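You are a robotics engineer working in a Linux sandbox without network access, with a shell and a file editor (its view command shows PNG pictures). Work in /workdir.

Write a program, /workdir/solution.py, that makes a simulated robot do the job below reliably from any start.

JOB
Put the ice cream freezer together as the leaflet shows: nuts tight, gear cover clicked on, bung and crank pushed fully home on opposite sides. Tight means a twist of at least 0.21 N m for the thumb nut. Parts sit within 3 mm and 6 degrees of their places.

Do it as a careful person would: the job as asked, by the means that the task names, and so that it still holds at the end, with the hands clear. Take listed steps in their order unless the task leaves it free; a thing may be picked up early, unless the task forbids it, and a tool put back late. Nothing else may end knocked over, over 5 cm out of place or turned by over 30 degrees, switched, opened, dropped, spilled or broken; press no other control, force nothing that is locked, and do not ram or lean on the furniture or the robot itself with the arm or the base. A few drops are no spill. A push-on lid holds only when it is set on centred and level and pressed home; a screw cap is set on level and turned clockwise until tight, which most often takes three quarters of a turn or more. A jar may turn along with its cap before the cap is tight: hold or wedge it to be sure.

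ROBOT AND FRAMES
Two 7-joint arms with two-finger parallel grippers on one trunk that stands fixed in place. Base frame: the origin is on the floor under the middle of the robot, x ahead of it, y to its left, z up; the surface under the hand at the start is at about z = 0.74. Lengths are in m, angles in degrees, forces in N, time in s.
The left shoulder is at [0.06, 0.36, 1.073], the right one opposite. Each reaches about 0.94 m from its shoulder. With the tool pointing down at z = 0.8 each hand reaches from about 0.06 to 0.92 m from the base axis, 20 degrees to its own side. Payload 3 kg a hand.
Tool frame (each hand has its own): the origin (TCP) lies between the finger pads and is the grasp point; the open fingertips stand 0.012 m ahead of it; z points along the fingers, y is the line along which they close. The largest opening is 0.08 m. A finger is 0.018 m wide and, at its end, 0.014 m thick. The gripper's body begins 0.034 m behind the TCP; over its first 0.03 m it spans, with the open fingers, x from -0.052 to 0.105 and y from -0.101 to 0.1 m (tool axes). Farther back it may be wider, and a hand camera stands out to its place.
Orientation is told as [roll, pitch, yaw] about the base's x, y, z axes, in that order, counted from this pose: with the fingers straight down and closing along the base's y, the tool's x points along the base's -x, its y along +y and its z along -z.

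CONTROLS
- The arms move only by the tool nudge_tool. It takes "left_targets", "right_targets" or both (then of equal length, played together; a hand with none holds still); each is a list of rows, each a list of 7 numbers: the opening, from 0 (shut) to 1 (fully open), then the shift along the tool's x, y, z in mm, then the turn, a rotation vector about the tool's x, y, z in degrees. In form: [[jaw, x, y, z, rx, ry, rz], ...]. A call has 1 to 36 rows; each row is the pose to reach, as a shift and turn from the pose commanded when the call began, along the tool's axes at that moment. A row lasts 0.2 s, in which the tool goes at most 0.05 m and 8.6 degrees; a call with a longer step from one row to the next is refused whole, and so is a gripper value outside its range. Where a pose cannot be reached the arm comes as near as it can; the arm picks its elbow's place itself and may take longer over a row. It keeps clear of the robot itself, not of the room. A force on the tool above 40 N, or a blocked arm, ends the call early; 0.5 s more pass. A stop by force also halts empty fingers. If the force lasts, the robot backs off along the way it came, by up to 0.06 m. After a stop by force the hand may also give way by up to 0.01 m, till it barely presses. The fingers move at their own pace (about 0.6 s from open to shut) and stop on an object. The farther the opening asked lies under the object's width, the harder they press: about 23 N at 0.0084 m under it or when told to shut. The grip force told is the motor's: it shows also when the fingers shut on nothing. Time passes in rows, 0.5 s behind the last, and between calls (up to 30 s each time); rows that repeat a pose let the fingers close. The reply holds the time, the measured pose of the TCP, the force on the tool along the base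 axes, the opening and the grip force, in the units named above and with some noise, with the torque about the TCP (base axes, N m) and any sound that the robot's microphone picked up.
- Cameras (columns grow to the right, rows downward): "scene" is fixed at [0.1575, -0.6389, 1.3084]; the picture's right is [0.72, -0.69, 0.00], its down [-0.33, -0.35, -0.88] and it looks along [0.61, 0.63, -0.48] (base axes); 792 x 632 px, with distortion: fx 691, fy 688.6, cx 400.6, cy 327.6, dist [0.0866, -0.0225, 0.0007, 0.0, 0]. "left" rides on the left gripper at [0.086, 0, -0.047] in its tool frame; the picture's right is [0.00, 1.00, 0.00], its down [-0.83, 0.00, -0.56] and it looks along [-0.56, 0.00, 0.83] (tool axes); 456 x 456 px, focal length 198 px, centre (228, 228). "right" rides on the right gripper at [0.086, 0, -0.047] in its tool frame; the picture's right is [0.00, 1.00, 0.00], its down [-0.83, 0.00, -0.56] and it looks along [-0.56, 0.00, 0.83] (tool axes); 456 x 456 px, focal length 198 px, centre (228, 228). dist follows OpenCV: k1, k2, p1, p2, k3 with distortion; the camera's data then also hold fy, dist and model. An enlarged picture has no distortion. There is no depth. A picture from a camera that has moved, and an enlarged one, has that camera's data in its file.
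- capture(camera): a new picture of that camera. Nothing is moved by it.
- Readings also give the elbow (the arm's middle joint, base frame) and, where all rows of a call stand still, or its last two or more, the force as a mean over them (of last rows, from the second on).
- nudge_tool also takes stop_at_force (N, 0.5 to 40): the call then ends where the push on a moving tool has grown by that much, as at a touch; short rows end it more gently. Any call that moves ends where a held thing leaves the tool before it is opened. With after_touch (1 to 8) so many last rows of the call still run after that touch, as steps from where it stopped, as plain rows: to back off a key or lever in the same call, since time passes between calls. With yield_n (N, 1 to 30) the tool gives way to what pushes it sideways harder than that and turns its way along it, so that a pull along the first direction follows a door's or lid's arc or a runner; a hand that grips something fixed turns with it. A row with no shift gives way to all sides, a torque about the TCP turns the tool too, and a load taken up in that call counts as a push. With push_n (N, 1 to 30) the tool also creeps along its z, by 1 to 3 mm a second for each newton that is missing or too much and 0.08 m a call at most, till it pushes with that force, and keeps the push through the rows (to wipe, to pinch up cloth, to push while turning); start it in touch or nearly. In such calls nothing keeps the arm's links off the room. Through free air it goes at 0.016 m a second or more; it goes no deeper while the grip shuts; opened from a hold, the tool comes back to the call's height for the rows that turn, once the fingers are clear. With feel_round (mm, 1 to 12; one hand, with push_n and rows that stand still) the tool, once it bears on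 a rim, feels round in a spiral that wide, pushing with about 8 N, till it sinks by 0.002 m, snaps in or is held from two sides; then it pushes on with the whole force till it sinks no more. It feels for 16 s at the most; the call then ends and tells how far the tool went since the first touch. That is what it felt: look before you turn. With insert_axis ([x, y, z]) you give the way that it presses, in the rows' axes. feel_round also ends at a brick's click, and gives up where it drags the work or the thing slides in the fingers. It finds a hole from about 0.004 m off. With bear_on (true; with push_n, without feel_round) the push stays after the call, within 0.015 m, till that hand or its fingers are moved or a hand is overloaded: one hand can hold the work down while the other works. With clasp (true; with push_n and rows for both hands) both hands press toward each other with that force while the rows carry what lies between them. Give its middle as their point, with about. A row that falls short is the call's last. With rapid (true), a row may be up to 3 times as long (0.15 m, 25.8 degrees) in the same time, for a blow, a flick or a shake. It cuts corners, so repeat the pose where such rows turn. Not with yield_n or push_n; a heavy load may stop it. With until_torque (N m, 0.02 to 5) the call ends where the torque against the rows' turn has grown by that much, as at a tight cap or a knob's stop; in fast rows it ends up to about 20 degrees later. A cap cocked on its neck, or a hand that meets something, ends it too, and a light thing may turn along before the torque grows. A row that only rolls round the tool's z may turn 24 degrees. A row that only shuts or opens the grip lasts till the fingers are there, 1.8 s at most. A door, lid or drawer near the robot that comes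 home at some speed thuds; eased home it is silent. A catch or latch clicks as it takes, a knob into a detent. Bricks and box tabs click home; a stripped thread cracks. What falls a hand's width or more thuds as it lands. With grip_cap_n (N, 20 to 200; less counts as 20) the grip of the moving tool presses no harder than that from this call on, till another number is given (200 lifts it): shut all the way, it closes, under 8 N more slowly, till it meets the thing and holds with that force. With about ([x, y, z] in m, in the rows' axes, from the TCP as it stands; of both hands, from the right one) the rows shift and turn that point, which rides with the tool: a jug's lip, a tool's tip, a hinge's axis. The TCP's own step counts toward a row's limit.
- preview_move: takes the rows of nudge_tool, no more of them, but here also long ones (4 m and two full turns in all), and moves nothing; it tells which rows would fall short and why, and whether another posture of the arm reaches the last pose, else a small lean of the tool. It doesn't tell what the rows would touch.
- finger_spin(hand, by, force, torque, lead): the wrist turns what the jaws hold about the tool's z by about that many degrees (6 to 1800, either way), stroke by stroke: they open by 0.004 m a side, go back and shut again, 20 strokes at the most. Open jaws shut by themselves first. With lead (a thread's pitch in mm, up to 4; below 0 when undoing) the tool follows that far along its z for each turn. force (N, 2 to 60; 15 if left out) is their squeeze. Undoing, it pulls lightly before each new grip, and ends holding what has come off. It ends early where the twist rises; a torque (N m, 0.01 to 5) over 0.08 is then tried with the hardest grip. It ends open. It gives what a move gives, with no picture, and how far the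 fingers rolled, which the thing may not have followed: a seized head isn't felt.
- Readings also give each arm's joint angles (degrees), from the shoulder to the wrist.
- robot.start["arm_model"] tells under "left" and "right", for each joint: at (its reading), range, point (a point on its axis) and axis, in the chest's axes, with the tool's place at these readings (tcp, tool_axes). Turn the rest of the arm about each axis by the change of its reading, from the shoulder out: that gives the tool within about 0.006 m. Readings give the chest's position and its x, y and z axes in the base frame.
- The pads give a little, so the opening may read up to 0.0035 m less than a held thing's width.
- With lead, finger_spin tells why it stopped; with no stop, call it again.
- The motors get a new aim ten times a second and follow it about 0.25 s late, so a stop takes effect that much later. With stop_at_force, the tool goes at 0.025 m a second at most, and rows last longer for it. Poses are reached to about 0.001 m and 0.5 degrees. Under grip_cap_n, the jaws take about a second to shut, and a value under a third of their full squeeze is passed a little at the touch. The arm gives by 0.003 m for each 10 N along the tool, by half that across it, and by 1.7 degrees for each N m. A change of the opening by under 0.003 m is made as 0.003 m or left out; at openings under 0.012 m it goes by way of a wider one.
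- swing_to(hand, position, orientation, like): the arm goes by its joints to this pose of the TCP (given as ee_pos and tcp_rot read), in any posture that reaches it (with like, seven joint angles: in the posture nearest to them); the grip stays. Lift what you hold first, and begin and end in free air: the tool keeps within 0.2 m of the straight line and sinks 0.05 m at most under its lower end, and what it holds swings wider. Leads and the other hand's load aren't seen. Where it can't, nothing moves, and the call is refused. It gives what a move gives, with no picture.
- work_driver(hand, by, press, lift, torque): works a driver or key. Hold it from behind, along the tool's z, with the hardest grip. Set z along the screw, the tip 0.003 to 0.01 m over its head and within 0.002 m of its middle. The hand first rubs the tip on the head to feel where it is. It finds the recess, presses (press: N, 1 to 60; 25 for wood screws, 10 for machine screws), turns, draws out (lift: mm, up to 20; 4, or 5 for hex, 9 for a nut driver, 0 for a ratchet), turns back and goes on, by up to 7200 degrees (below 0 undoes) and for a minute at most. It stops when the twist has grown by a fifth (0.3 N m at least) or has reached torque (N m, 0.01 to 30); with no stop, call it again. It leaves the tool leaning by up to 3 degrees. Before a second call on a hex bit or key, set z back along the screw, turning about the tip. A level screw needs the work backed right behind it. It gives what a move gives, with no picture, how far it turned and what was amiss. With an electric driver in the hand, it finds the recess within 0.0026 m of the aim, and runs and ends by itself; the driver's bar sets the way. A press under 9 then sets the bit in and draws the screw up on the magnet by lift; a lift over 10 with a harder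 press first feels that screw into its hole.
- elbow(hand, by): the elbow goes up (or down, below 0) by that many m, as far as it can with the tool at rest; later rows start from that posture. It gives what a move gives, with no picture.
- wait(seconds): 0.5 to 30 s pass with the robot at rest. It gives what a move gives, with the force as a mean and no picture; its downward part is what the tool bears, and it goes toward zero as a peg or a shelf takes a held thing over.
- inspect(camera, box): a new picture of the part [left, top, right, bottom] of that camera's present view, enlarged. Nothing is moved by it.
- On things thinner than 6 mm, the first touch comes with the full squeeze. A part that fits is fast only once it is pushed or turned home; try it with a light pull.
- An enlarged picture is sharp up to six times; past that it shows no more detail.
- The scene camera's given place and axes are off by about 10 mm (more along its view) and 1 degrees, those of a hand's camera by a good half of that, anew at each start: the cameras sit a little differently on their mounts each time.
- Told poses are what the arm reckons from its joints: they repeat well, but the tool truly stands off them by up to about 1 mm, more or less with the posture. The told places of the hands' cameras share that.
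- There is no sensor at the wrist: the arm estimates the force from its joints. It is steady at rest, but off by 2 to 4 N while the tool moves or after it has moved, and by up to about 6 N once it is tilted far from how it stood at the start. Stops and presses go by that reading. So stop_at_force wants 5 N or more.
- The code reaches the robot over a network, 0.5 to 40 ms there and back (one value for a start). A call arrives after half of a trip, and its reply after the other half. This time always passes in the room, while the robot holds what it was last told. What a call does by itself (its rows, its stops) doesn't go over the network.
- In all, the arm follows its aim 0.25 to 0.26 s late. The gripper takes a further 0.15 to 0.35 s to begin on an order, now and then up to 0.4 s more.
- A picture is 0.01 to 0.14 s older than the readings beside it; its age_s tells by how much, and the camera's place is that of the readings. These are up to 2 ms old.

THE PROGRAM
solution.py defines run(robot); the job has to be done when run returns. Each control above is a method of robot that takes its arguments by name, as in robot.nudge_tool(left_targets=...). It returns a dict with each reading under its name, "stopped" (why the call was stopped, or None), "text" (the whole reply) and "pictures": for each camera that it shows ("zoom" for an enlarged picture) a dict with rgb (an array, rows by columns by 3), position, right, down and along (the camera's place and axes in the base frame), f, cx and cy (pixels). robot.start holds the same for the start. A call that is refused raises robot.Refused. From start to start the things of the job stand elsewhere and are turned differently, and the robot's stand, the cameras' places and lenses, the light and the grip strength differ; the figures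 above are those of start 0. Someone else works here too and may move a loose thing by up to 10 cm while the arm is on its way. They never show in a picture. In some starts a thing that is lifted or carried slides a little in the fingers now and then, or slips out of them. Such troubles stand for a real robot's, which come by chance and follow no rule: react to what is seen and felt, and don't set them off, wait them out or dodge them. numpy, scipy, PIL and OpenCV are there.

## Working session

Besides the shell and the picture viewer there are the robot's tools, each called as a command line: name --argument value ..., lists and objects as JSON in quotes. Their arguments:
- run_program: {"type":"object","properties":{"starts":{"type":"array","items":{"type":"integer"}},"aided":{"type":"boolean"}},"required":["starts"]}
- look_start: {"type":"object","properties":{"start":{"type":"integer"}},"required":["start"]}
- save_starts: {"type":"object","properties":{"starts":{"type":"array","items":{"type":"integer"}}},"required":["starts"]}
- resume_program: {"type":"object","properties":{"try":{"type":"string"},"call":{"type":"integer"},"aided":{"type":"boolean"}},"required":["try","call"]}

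Start 0 reads:
clock: 0.0
left_ee_pos: [0.5163, 0.283, 1.0792]
left_tcp_rot: [0.0, 0.0, 0.0]
left_contact_force: [0.0, 0.0, 0.0]
left_wrist_torque: [0.0, 0.0, 0.0]
left_finger_gap: 0.0799
left_grip_force: 0.1
left_joint angles: [4.2, -14.9, 5.1, 133.7, 1.5, 61.1, 8.4]
left_elbow: [0.0581, 0.353, 1.4001]
right_ee_pos: [0.6626, -0.1933, 1.1392]
right_tcp_rot: [0.0, -0.1, -0.1]
right_contact_force: [0.0, 0.0, 0.0]
right_wrist_torque: [0.0, 0.0, 0.0]
right_finger_gap: 0.0799
right_grip_force: 0.1
right_joint angles: [11.3, 11.7, 4.6, 93.4, -1.0, 74.9, 16.2]
right_elbow: [0.2, -0.3251, 1.3661]
chest position: [0.0002, -0.0001, 1.073]
chest axes: [[1.0, 0.0, 0.0], [0.0, 1.0, 0.0], [0.0, 0.0, 1.0]]
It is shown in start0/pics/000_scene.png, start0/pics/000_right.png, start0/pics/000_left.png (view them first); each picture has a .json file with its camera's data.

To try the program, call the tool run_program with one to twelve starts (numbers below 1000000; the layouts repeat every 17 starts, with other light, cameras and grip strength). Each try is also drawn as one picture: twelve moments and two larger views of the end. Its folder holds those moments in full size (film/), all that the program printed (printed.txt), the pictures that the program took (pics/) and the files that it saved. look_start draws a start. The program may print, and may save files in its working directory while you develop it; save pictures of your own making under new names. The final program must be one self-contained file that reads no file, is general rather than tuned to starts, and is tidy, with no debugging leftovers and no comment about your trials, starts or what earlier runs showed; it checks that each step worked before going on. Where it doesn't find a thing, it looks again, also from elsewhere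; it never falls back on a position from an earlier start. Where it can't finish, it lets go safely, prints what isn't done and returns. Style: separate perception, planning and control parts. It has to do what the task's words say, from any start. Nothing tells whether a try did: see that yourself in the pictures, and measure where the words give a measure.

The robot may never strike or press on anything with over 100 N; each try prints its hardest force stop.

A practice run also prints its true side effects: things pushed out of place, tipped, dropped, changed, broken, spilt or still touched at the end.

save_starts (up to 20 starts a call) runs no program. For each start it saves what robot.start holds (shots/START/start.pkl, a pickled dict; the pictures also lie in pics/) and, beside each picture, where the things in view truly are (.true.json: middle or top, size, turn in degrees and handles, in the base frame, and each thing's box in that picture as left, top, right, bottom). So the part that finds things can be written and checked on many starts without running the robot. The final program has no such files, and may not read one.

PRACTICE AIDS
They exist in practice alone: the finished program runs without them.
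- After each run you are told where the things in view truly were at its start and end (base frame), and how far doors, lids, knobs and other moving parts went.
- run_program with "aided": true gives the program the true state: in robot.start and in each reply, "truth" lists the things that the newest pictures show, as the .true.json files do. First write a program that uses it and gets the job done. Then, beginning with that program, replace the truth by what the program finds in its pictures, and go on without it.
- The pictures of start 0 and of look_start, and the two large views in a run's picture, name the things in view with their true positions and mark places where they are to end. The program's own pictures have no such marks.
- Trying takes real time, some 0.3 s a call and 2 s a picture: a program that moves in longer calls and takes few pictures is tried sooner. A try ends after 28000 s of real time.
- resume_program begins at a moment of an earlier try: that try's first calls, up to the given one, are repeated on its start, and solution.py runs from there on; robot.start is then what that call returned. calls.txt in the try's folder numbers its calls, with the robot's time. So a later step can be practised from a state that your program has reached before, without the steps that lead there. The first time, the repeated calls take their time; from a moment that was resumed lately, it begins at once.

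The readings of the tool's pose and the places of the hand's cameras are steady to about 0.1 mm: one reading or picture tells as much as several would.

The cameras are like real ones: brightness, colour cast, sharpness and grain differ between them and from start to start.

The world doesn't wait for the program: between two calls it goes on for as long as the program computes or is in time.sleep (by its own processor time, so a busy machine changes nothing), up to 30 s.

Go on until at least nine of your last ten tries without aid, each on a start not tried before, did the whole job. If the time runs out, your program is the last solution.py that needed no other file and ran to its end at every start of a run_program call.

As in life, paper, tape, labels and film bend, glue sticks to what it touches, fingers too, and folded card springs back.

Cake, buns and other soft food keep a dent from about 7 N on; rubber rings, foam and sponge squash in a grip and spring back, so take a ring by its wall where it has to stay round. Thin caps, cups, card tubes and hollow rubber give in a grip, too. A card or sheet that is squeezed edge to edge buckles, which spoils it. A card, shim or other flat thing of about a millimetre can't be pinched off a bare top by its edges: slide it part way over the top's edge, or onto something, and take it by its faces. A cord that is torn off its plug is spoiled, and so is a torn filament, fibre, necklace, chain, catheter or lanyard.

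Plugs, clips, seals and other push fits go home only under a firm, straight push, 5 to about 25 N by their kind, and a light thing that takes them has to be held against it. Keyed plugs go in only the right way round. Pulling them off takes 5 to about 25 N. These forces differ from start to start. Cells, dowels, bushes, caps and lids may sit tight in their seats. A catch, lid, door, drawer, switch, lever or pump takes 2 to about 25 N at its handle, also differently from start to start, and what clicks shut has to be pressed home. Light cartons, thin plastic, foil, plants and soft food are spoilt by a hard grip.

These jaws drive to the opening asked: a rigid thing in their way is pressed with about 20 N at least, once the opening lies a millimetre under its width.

```bash
cd /workdir; ls -laR . | head -50; cat start0/pics/*.json
```

```text
.:
total 16
drwxr-xr-x  4 agent agent 4096 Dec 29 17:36 .
drwxr-xr-x 22 root  root  4096 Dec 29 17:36 ..
drwxr-xr-x  2 agent agent 4096 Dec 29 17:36 pics
drwxr-xr-x  3 agent agent 4096 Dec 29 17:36 start0

./pics:
total 8
drwxr-xr-x 2 agent agent 4096 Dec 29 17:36 .
drwxr-xr-x 4 agent agent 4096 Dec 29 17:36 ..

./start0:
total 12
drwxr-xr-x 3 agent agent 4096 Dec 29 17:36 .
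drwxr-xr-x 4 agent agent 4096 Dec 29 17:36 ..
drwxr-xr-x 2 agent agent 4096 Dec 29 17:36 pics

./start0/pics:
total 1168
drwxr-xr-x 2 agent agent   4096 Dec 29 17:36 .
drwxr-xr-x 3 agent agent   4096 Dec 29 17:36 ..
-rw-r--r-- 1 agent agent    193 Jan  1  1970 000_left.json
-rw-r--r-- 1 agent agent 264942 Jan  1  1970 000_left.png
-rw-r--r-- 1 agent agent    197 Jan  1  1970 000_right.json
-rw-r--r-- 1 agent agent 327515 Jan  1  1970 000_right.png
-rw-r--r-- 1 agent agent    274 Jan  1  1970 000_scene.json
-rw-r--r-- 1 agent agent 580478 Jan  1  1970 000_scene.png
{"position": [0.4308, 0.2833, 1.1265], "right": [0.0014, 1.0, 0.0011], "down": [0.827, -0.0017, 0.5621], "along": [0.5621, 0.0001, -0.827], "f": 197.8, "cx": 228.0, "cy": 228.0, "age_s": 0.032}{"position": [0.5772, -0.1927, 1.1859], "right": [0.0026, 1.0, 0.0002], "down": [0.8262, -0.0022, 0.5634], "along": [0.5634, -0.0013, -0.8263], "f": 197.8, "cx": 228.0, "cy": 228.0, "age_s": 0.033}{"position": [0.1575, -0.6389, 1.3084], "right": [0.7204, -0.6936, 0.0], "down": [-0.3334, -0.3463, -0.8769], "along": [0.6082, 0.6317, -0.4807], "f": 691.0, "cx": 400.6, "cy": 327.6, "fy": 688.6, "dist": [0.0866, -0.0225, 0.0007, 0.0, 0], "model": "radial", "age_s": 0.041}
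```

View /workdir/start0/pics/000_scene.png

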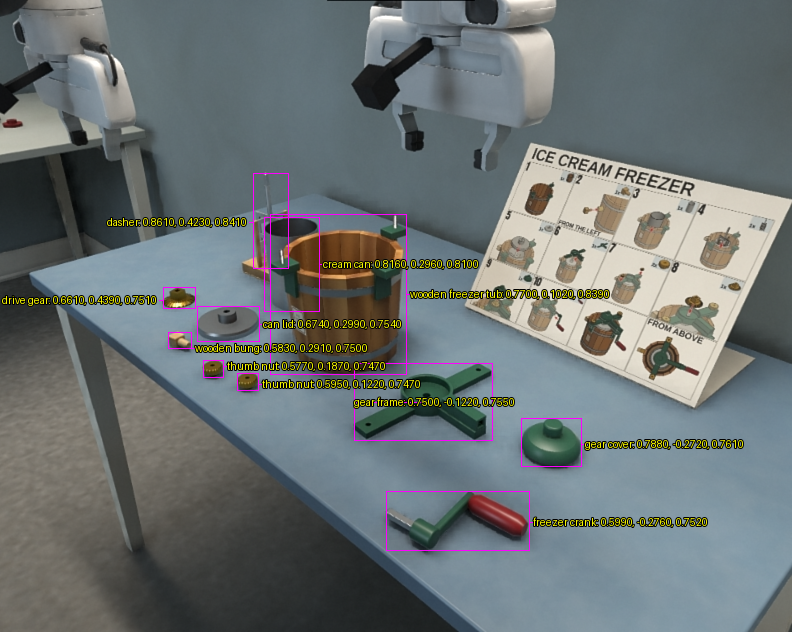

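View /workdir/start0/pics/000_right.png

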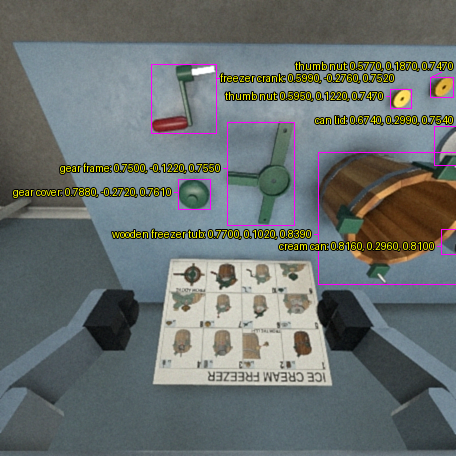

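View /workdir/start0/pics/000_left.png

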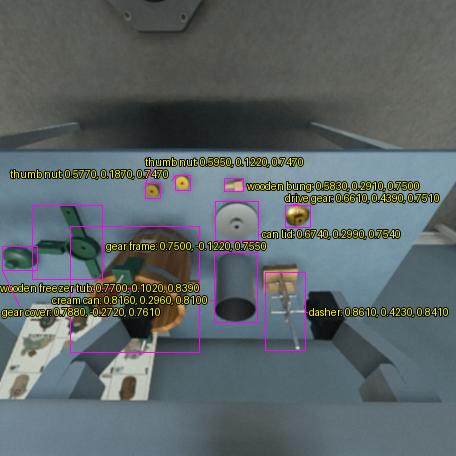

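```bash
cd /workdir; nproc; free -g; python3 -c "import cv2, scipy, numpy, sys; print(cv2.__version__, scipy.__version__, numpy.__version__, sys.version)"; pip list 2>/dev/null | head -50
cat > solution.py <<'EOF'
from PIL import Image
def run(robot):
    print(robot.start.keys())
    print(robot.start.get('text'))
    print(robot.start['arm_model'])
    print(robot.start.get('truth'))
    boxes = {'leaf':[460,130,792,410],'l1':[490,160,650,280],'l2':[620,170,792,300],'l3':[470,220,630,350],'l4':[600,270,770,410],
     'tub':[240,160,440,390],'small':[150,270,290,400],'frame':[345,350,505,450],'crank':[375,470,545,565],'cover':[500,400,600,480],'dasher':[220,160,340,290]}
    for k,b in boxes.items():
        r = robot.inspect(camera='scene', box=b)
        p = r['pictures']['zoom']
        print(k, p['rgb'].shape, {a:v for a,v in p.items() if a!='rgb'})
        Image.fromarray(p['rgb']).save('z_%s.png'%k)
    print(r['text'])
EOF
```

```text
2
               total        used        free      shared  buff/cache   available
Mem:               3           0           3           0           0           3
Swap:              0           0           0
4.12.0 1.16.1 2.3.5 3.13.15 (main, Aug  5 2026, 12:25:43) [GCC 15.3.0]
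```

run_program --starts '[0]' --aided true

```text
start 0: the program ran to its end; ended at 3 s after 11 calls; force stops 0; side effects: none; picture: runs/001_start0/film.png
truly, at the start (base frame, m): wooden freezer tub middle [0.77, 0.102, 0.839], turned -94.0 degrees; cream can middle [0.816, 0.296, 0.81], turned -102.0 degrees; dasher middle [0.861, 0.423, 0.841], turned -85.0 degrees; can lid middle [0.674, 0.299, 0.754], turned -87.0 degrees; gear frame middle [0.75, -0.122, 0.755], turned -95.0 degrees; drive gear middle [0.661, 0.439, 0.751], turned -73.0 degrees; freezer crank middle [0.599, -0.276, 0.752], turned -83.0 degrees; wooden bung middle [0.583, 0.291, 0.75], turned -81.0 degrees; gear cover middle [0.788, -0.272, 0.761], turned 33.0 degrees; thumb nut middle [0.577, 0.187, 0.747], turned 31.0 degrees; thumb nut middle [0.595, 0.122, 0.747], turned -29.0 degrees
truly, at the end (base frame, m): wooden freezer tub middle [0.77, 0.102, 0.839], turned -94.0 degrees; cream can middle [0.816, 0.296, 0.81], turned -102.0 degrees; dasher middle [0.861, 0.423, 0.841], turned -85.0 degrees; can lid middle [0.674, 0.299, 0.754], turned -87.0 degrees; gear frame middle [0.75, -0.122, 0.755], turned -95.0 degrees; drive gear middle [0.661, 0.439, 0.751], turned -73.0 degrees; freezer crank middle [0.599, -0.276, 0.752], turned -83.0 degrees; wooden bung middle [0.583, 0.291, 0.75], turned -81.0 degrees; gear cover middle [0.788, -0.272, 0.761], turned 33.0 degrees; thumb nut middle [0.577, 0.187, 0.747], turned 31.0 degrees; thumb nut middle [0.595, 0.122, 0.747], turned -29.0 degrees
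rray([-0.3334, -0.3463, -0.8769]), 'along': array([ 0.6082,  0.6317, -0.4807]), 'f': 3467.2, 'cx': -445.8, 'cy': 854.3, 'age_s': 0.04}
l2 (632, 792, 3) {'position': array([ 0.1575, -0.6389,  1.3084]), 'right': array([ 0.7204, -0.6936,  0.    ]), 'down': array([-0.3334, -0.3463, -0.8769]), 'along': array([ 0.6082,  0.6317, -0.4807]), 'f': 3309.9, 'cx': -1038.2, 'cy': 755.4, 'age_s': 0.024}
l3 (632, 792, 3) {'position': array([ 0.1575, -0.6389,  1.3084]), 'right': array([ 0.7204, -0.6936,  0.    ]), 'down': array([-0.3334, -0.3463, -0.8769]), 'along': array([ 0.6082,  0.6317, -0.4807]), 'f': 3358.3, 'cx': -324.4, 'cy': 523.2, 'age_s': 0.037}
l4 (632, 792, 3) {'position': array([ 0.1575, -0.6389,  1.3084]), 'right': array([ 0.7204, -0.6936,  0.    ]), 'down': array([-0.3334, -0.3463, -0.8769]), 'along': array([ 0.6082,  0.6317, -0.4807]), 'f': 3134.2, 'cx': -872.3, 'cy': 260.4, 'age_s': 0.027}
tub (632, 792, 3) {'position': array([ 0.1575, -0.6389,  1.3084]), 'right': array([ 0.7204, -0.6936,  0.    ]), 'down': array([-0.3334, -0.3463, -0.8769]), 'along': array([ 0.6082,  0.6317, -0.4807]), 'f': 1900.2, 'cx': 561.4, 'cy': 460.2, 'age_s': 0.05}
small (632, 792, 3) {'position': array([ 0.1575, -0.6389,  1.3084]), 'right': array([ 0.7204, -0.6936,  0.    ]), 'down': array([-0.3334, -0.3463, -0.8769]), 'along': array([ 0.6082,  0.6317, -0.4807]), 'f': 3358.3, 'cx': 1266.1, 'cy': 280.2, 'age_s': 0.036}
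frame (632, 792, 3) {'position': array([ 0.1575, -0.6389,  1.3084]), 'right': array([ 0.7204, -0.6936,  0.    ]), 'down': array([-0.3334, -0.3463, -0.8769]), 'along': array([ 0.6082,  0.6317, -0.4807]), 'f': 3426.5, 'cx': 275.3, 'cy': -43.1, 'age_s': 0.046}
crank (632, 792, 3) {'position': array([ 0.1575, -0.6389,  1.3084]), 'right': array([ 0.7204, -0.6936,  0.    ]), 'down': array([-0.3334, -0.3463, -0.8769]), 'along': array([ 0.6082,  0.6317, -0.4807]), 'f': 3241.1, 'cx': 119.7, 'cy': -569.3, 'age_s': 0.043}
cover (632, 792, 3) {'position': array([ 0.1575, -0.6389,  1.3084]), 'right': array([ 0.7204, -0.6936,  0.    ]), 'down': array([-0.3334, -0.3463, -0.8769]), 'along': array([ 0.6082,  0.6317, -0.4807]), 'f': 5465.8, 'cx': -777.1, 'cy': -569.8, 'age_s': 0.039}
dasher (632, 792, 3) {'position': array([ 0.1575, -0.6389,  1.3084]), 'right': array([ 0.7204, -0.6936,  0.    ]), 'down': array([-0.3334, -0.3463, -0.8769]), 'along': array([ 0.6082,  0.6317, -0.4807]), 'f': 3366.7, 'cx': 980.2, 'cy': 815.1, 'age_s': 0.036}
4.87 times; it has an f, cx and cy of its own
```

save_starts --starts '[0,1,2,3,4,5,6,7,8,9,10,11,12,13,14,15,16]'

```text
shots/0: start.pkl, pics/000_scene.true.json, pics/000_right.true.json, pics/000_left.true.json
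shots/1: start.pkl, pics/000_scene.true.json, pics/000_right.true.json, pics/000_left.true.json
shots/2: start.pkl, pics/000_scene.true.json, pics/000_right.true.json, pics/000_left.true.json
shots/3: start.pkl, pics/000_scene.true.json, pics/000_right.true.json, pics/000_left.true.json
shots/4: start.pkl, pics/000_scene.true.json, pics/000_right.true.json, pics/000_left.true.json
shots/5: start.pkl, pics/000_scene.true.json, pics/000_right.true.json, pics/000_left.true.json
shots/6: start.pkl, pics/000_scene.true.json, pics/000_right.true.json, pics/000_left.true.json
shots/7: start.pkl, pics/000_scene.true.json, pics/000_right.true.json, pics/000_left.true.json
shots/8: start.pkl, pics/000_scene.true.json, pics/000_right.true.json, pics/000_left.true.json
shots/9: start.pkl, pics/000_scene.true.json, pics/000_right.true.json, pics/000_left.true.json
shots/10: start.pkl, pics/000_scene.true.json, pics/000_right.true.json, pics/000_left.true.json
shots/11: start.pkl, pics/000_scene.true.json, pics/000_right.true.json, pics/000_left.true.json
shots/12: start.pkl, pics/000_scene.true.json, pics/000_right.true.json, pics/000_left.true.json
shots/13: start.pkl, pics/000_scene.true.json, pics/000_right.true.json, pics/000_left.true.json
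shots/14: start.pkl, pics/000_scene.true.json, pics/000_right.true.json, pics/000_left.true.json
shots/15: start.pkl, pics/000_scene.true.json, pics/000_right.true.json, pics/000_left.true.json
shots/16: start.pkl, pics/000_scene.true.json, pics/000_right.true.json, pics/000_left.true.json
```

```bash
cd /workdir; ls -R runs/001_start0 | head -60; head -c 9000 runs/001_start0/printed.txt; echo; cat shots/0/pics/000_scene.true.json
```

```text
runs/001_start0:
calls.txt
film
film.png
pics
printed.txt
solution.py
z_cover.png
z_crank.png
z_dasher.png
z_frame.png
z_l1.png
z_l2.png
z_l3.png
z_l4.png
z_leaf.png
z_small.png
z_tub.png

runs/001_start0/film:
00_0s.png
01_0s.png
02_0s.png
03_0s.png
04_0s.png
05_0s.png
06_3s.png
07_3s.png
08_3s.png
09_3s.png
10_3s.png
11_3s.png

runs/001_start0/pics:
000_left.json
000_left.png
000_right.json
000_right.png
000_scene.json
000_scene.png
001_zoom.json
001_zoom.png
002_zoom.json
002_zoom.png
003_zoom.json
003_zoom.png
004_zoom.json
004_zoom.png
005_zoom.json
005_zoom.png
006_zoom.json
006_zoom.png
007_zoom.json
007_zoom.png
008_zoom.json
008_zoom.png
009_zoom.json
009_zoom.png
010_zoom.json
010_zoom.png
dict_keys(['stopped', 'text', 'clock', 'left_ee_pos', 'left_tcp_rot', 'left_contact_force', 'left_wrist_torque', 'left_finger_gap', 'left_grip_force', 'left_joint angles', 'left_elbow', 'right_ee_pos', 'right_tcp_rot', 'right_contact_force', 'right_wrist_torque', 'right_finger_gap', 'right_grip_force', 'right_joint angles', 'right_elbow', 'chest position', 'chest axes', 'truth', 'pictures', 'arm_model'])
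clock: 0.0
left_ee_pos: [0.5163, 0.283, 1.0792]
left_tcp_rot: [0.0, 0.0, 0.0]
left_contact_force: [0.0, 0.0, 0.0]
left_wrist_torque: [0.0, 0.0, 0.0]
left_finger_gap: 0.0799
left_grip_force: 0.1
left_joint angles: [4.2, -14.9, 5.1, 133.7, 1.5, 61.1, 8.4]
left_elbow: [0.0581, 0.353, 1.4001]
right_ee_pos: [0.6626, -0.1933, 1.1392]
right_tcp_rot: [0.0, -0.1, -0.1]
right_contact_force: [0.0, 0.0, 0.0]
right_wrist_torque: [0.0, 0.0, 0.0]
right_finger_gap: 0.0799
right_grip_force: 0.1
right_joint angles: [11.3, 11.7, 4.6, 93.4, -1.0, 74.9, 16.2]
right_elbow: [0.2, -0.3251, 1.3661]
chest position: [0.0002, -0.0001, 1.073]
chest axes: [[1.0, 0.0, 0.0], [0.0, 1.0, 0.0], [0.0, 0.0, 1.0]]
{'left': {'at': [4.16, -14.9, 5.14, 133.73, 1.49, 61.11, 8.38], 'range': [[-164.0, 164.0], [-99.0, 99.0], [-164.0, 164.0], [6.0, 174.0], [-164.0, 164.0], [-33.0, 179.0], [-209.0, 119.0]], 'point': [[0.06, 0.36, 0.0], [0.06, 0.36, 0.0], [-0.021, 0.3659, 0.3054], [0.0576, 0.3528, 0.3265], [0.4293, 0.2957, 0.2132], [0.4293, 0.2957, 0.2132], [0.5164, 0.2829, 0.1063]], 'axis': [[0.0, 0.0, -1.0], [0.0725, 0.9974, 0.0], [0.2565, -0.0187, -0.9664], [0.1585, 0.9871, 0.023], [-0.8662, 0.1279, 0.483], [0.1461, 0.9893, 0.0002], [-0.0002, -0.0002, 1.0]], 'slides': [False, False, False, False, False, False, False], 'tcp': [0.5164, 0.2829, 0.0063], 'tool_axes': [[-1.0, 0.0005, -0.0002], [0.0005, 1.0, 0.0002], [0.0002, 0.0002, -1.0]]}, 'right': {'at': [11.32, 11.69, 4.63, 93.36, -1.04, 74.9, 16.23], 'range': [[-164.0, 164.0], [-99.0, 99.0], [-164.0, 164.0], [6.0, 174.0], [-164.0, 164.0], [-33.0, 179.0], [-209.0, 119.0]], 'point': [[0.06, -0.36, 0.0], [0.06, -0.36, 0.0], [0.1228, -0.3474, 0.3094], [0.2004, -0.3251, 0.2928], [0.5777, -0.2176, 0.273], [0.5777, -0.2176, 0.273], [0.6624, -0.1933, 0.1662]], 'axis': [[0.0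, 0.0, 1.0], [-0.1962, 0.9806, 0.0], [0.1987, 0.0397, 0.9793], [-0.2731, 0.9618, 0.0164], [0.928, 0.2679, -0.2589], [-0.2777, 0.9607, -0.0012], [0.0019, -0.0007, -1.0]], 'slides': [False, False, False, False, False, False, False], 'tcp': [0.6626, -0.1933, 0.0662], 'tool_axes': [[-1.0, 0.0018, -0.0019], [0.0018, 1.0, -0.0007], [0.0019, -0.0007, -1.0]]}}
[{'name': 'wooden freezer tub', 'centre': [0.77, 0.102, 0.839], 'size': [0.226, 0.232, 0.199], 'yaw': -94.0, 'tilt': 0, 'foot_top_z': [0.74, 0.939]}, {'name': 'cream can', 'centre': [0.816, 0.296, 0.81], 'size': [0.092, 0.092, 0.14], 'yaw': -102.0, 'tilt': 0, 'foot_top_z': [0.74, 0.88]}, {'name': 'dasher', 'centre': [0.861, 0.423, 0.841], 'size': [0.081, 0.081, 0.194], 'yaw': -85.0, 'tilt': 0, 'foot_top_z': [0.744, 0.938]}, {'name': 'can lid', 'centre': [0.674, 0.299, 0.754], 'size': [0.103, 0.103, 0.028], 'yaw': -87.0, 'tilt': 0, 'foot_top_z': [0.74, 0.768]}, {'name': 'gear frame', 'centre': [0.75, -0.122, 0.755], 'size': [0.144, 0.236, 0.031], 'yaw': -95.0, 'tilt': 0, 'foot_top_z': [0.74, 0.771]}, {'name': 'drive gear', 'centre': [0.661, 0.439, 0.751], 'size': [0.058, 0.058, 0.022], 'yaw': -73.0, 'tilt': 0, 'foot_top_z': [0.74, 0.762]}, {'name': 'freezer crank', 'centre': [0.599, -0.276, 0.752], 'size': [0.134, 0.024, 0.096], 'yaw': -83.0, 'tilt': 90, 'foot_top_z': [0.74, 0.764]}, {'name': 'wooden bung', 'centre': [0.583, 0.291, 0.75], 'size': [0.037, 0.02, 0.02], 'yaw': -81.0, 'tilt': 0, 'foot_top_z': [0.74, 0.76]}, {'name': 'gear cover', 'centre': [0.788, -0.272, 0.761], 'size': [0.075, 0.075, 0.042], 'yaw': 33.0, 'tilt': 0, 'foot_top_z': [0.74, 0.782]}, {'name': 'thumb nut', 'centre': [0.577, 0.187, 0.747], 'size': [0.028, 0.028, 0.015], 'yaw': 31.0, 'tilt': 0, 'foot_top_z': [0.74, 0.755]}, {'name': 'thumb nut', 'centre':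 [0.595, 0.122, 0.747], 'size': [0.028, 0.028, 0.015], 'yaw': -29.0, 'tilt': 0, 'foot_top_z': [0.74, 0.755]}]
leaf (632, 792, 3) {'position': array([ 0.1575, -0.6389,  1.3084]), 'right': array([ 0.7204, -0.6936,  0.    ]), 'down': array([-0.3334, -0.3463, -0.8769]), 'along': array([ 0.6082,  0.6317, -0.4807]), 'f': 1564.0, 'cx': -103.0, 'cy': 445.6, 'age_s': 0.024}
l1 (632, 792, 3) {'position': array([ 0.1575, -0.6389,  1.3084]), 'right': array([ 0.7204, -0.6936,  0.    ]), 'down': array([-0.3334, -0.3463, -0.8769]), 'along': array([ 0.6082,  0.6317, -0.4807]), 'f': 3467.2, 'cx': -445.8, 'cy': 854.3, 'age_s': 0.04}
l2 (632, 792, 3) {'position': array([ 0.1575, -0.6389,  1.3084]), 'right': array([ 0.7204, -0.6936,  0.    ]), 'down': array([-0.3334, -0.3463, -0.8769]), 'along': array([ 0.6082,  0.6317, -0.4807]), 'f': 3309.9, 'cx': -1038.2, 'cy': 755.4, 'age_s': 0.024}
l3 (632, 792, 3) {'position': array([ 0.1575, -0.6389,  1.3084]), 'right': array([ 0.7204, -0.6936,  0.    ]), 'down': array([-0.3334, -0.3463, -0.8769]), 'along': array([ 0.6082,  0.6317, -0.4807]), 'f': 3358.3, 'cx': -324.4, 'cy': 523.2, 'age_s': 0.037}
l4 (632, 792, 3) {'position': array([ 0.1575, -0.6389,  1.3084]), 'right': array([ 0.7204, -0.6936,  0.    ]), 'down': array([-0.3334, -0.3463, -0.8769]), 'along': array([ 0.6082,  0.6317, -0.4807]), 'f': 3134.2, 'cx': -872.3, 'cy': 260.4, 'age_s': 0.027}
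tub (632, 792, 3) {'position': array([ 0.1575, -0.6389,  1.3084]), 'right': array([ 0.7204, -0.6936,  0.    ]), 'down': array([-0.3334, -0.3463, -0.8769]), 'along': array([ 0.6082,  0.6317, -0.4807]), 'f': 1900.2, 'cx': 561.4, 'cy': 460.2, 'age_s': 0.05}
small (632, 792, 3) {'position': array([ 0.1575, -0.6389,  1.3084]), 'right': array([ 0.7204, -0.6936,  0.    ]), 'down': array([-0.3334, -0.3463, -0.8769]), 'along': array([ 0.6082,  0.6317, -0.4807]), 'f': 3358.3, 'cx': 1266.1, 'cy': 280.2, 'age_s': 0.036}
frame (632, 792, 3) {'position': array([ 0.1575, -0.6389,  1.3084]), 'right': array([ 0.7204, -0.6936,  0.    ]), 'down': array([-0.3334, -0.3463, -0.8769]), 'along': array([ 0.6082,  0.6317, -0.4807]), 'f': 3426.5, 'cx': 275.3, 'cy': -43.1, 'age_s': 0.046}
crank (632, 792, 3) {'position': array([ 0.1575, -0.6389,  1.3084]), 'right': array([ 0.7204, -0.6936,  0.    ]), 'down': array([-0.3334, -0.3463, -0.8769]), 'along': array([ 0.6082,  0.6317, -0.4807]), 'f': 3241.1, 'cx': 119.7, 'cy': -569.3, 'age_s': 0.043}
cover (632, 792, 3) {'position': array([ 0.1575, -0.6389,  1.3084]), 'right': array([ 0.7204, -0.6936,  0.    ]), 'down': array([-0.3334, -0.3463, -0.8769]), 'along': array([ 0.6082,  0.6317, -0.4807]), 'f': 5465.8, 'cx': -777.1, 'cy': -569.8, 'age_s': 0.039}
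dasher (632, 792, 3) {'position': array([ 0.1575, -0.6389,  1.3084]), 'right': array([ 0.7204, -0.6936,  0.    ]), 'down': array([-0.3334, -0.3463, -0.8769]), 'along': array([ 0.6082,  0.6317, -0.4807]), 'f': 3366.7, 'cx': 980.2, 'cy': 815.1, 'age_s': 0.036}
4.87 times; it has an f, cx and cy of its own

{"time_s": 0.0, "things": [{"name": "wooden freezer tub", "centre": [0.77, 0.102, 0.839], "size": [0.226, 0.232, 0.199], "yaw": -94.0, "tilt": 0, "foot_top_z": [0.74, 0.939], "box": [270, 214, 406, 374]}, {"name": "cream can", "centre": [0.816, 0.296, 0.81], "size": [0.092, 0.092, 0.14], "yaw": -102.0, "tilt": 0, "foot_top_z": [0.74, 0.88], "box": [264, 217, 319, 311]}, {"name": "dasher", "centre": [0.861, 0.423, 0.841], "size": [0.081, 0.081, 0.194], "yaw": -85.0, "tilt": 0, "foot_top_z": [0.744, 0.938], "box": [253, 173, 288, 268]}, {"name": "can lid", "centre": [0.674, 0.299, 0.754], "size": [0.103, 0.103, 0.028], "yaw": -87.0, "tilt": 0, "foot_top_z": [0.74, 0.768], "box": [197, 306, 259, 341]}, {"name": "gear frame", "centre": [0.75, -0.122, 0.755], "size": [0.144, 0.236, 0.031], "yaw": -95.0, "tilt": 0, "foot_top_z": [0.74, 0.771], "box": [354, 363, 492, 440]}, {"name": "drive gear", "centre": [0.661, 0.439, 0.751], "size": [0.058, 0.058, 0.022], "yaw": -73.0, "tilt": 0, "foot_top_z": [0.74, 0.762], "box": [163, 287, 195, 308]}, {"name": "freezer crank", "centre": [0.599, -0.276, 0.752], "size": [0.134, 0.024, 0.096], "yaw": -83.0, "tilt": 90, "foot_top_z": [0.74, 0.764], "box": [386, 491, 529, 550]}, {"name": "wooden bung", "centre": [0.583, 0.291, 0.75], "size": [0.037, 0.02, 0.02], "yaw": -81.0, "tilt": 0, "foot_top_z": [0.74, 0.76], "box": [168, 332, 191, 348]}, {"name": "gear cover", "centre": [0.788, -0.272, 0.761], "size": [0.075, 0.075, 0.042], "yaw": 33.0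, "tilt": 0, "foot_top_z": [0.74, 0.782], "box": [521, 418, 581, 466]}, {"name": "thumb nut", "centre": [0.577, 0.187, 0.747], "size": [0.028, 0.028, 0.015], "yaw": 31.0, "tilt": 0, "foot_top_z": [0.74, 0.755], "box": [203, 360, 223, 377]}, {"name": "thumb nut", "centre": [0.595, 0.122, 0.747], "size": [0.028, 0.028, 0.015], "yaw": -29.0, "tilt": 0, "foot_top_z": [0.74, 0.755], "box": [237, 373, 258, 390]}]}
```

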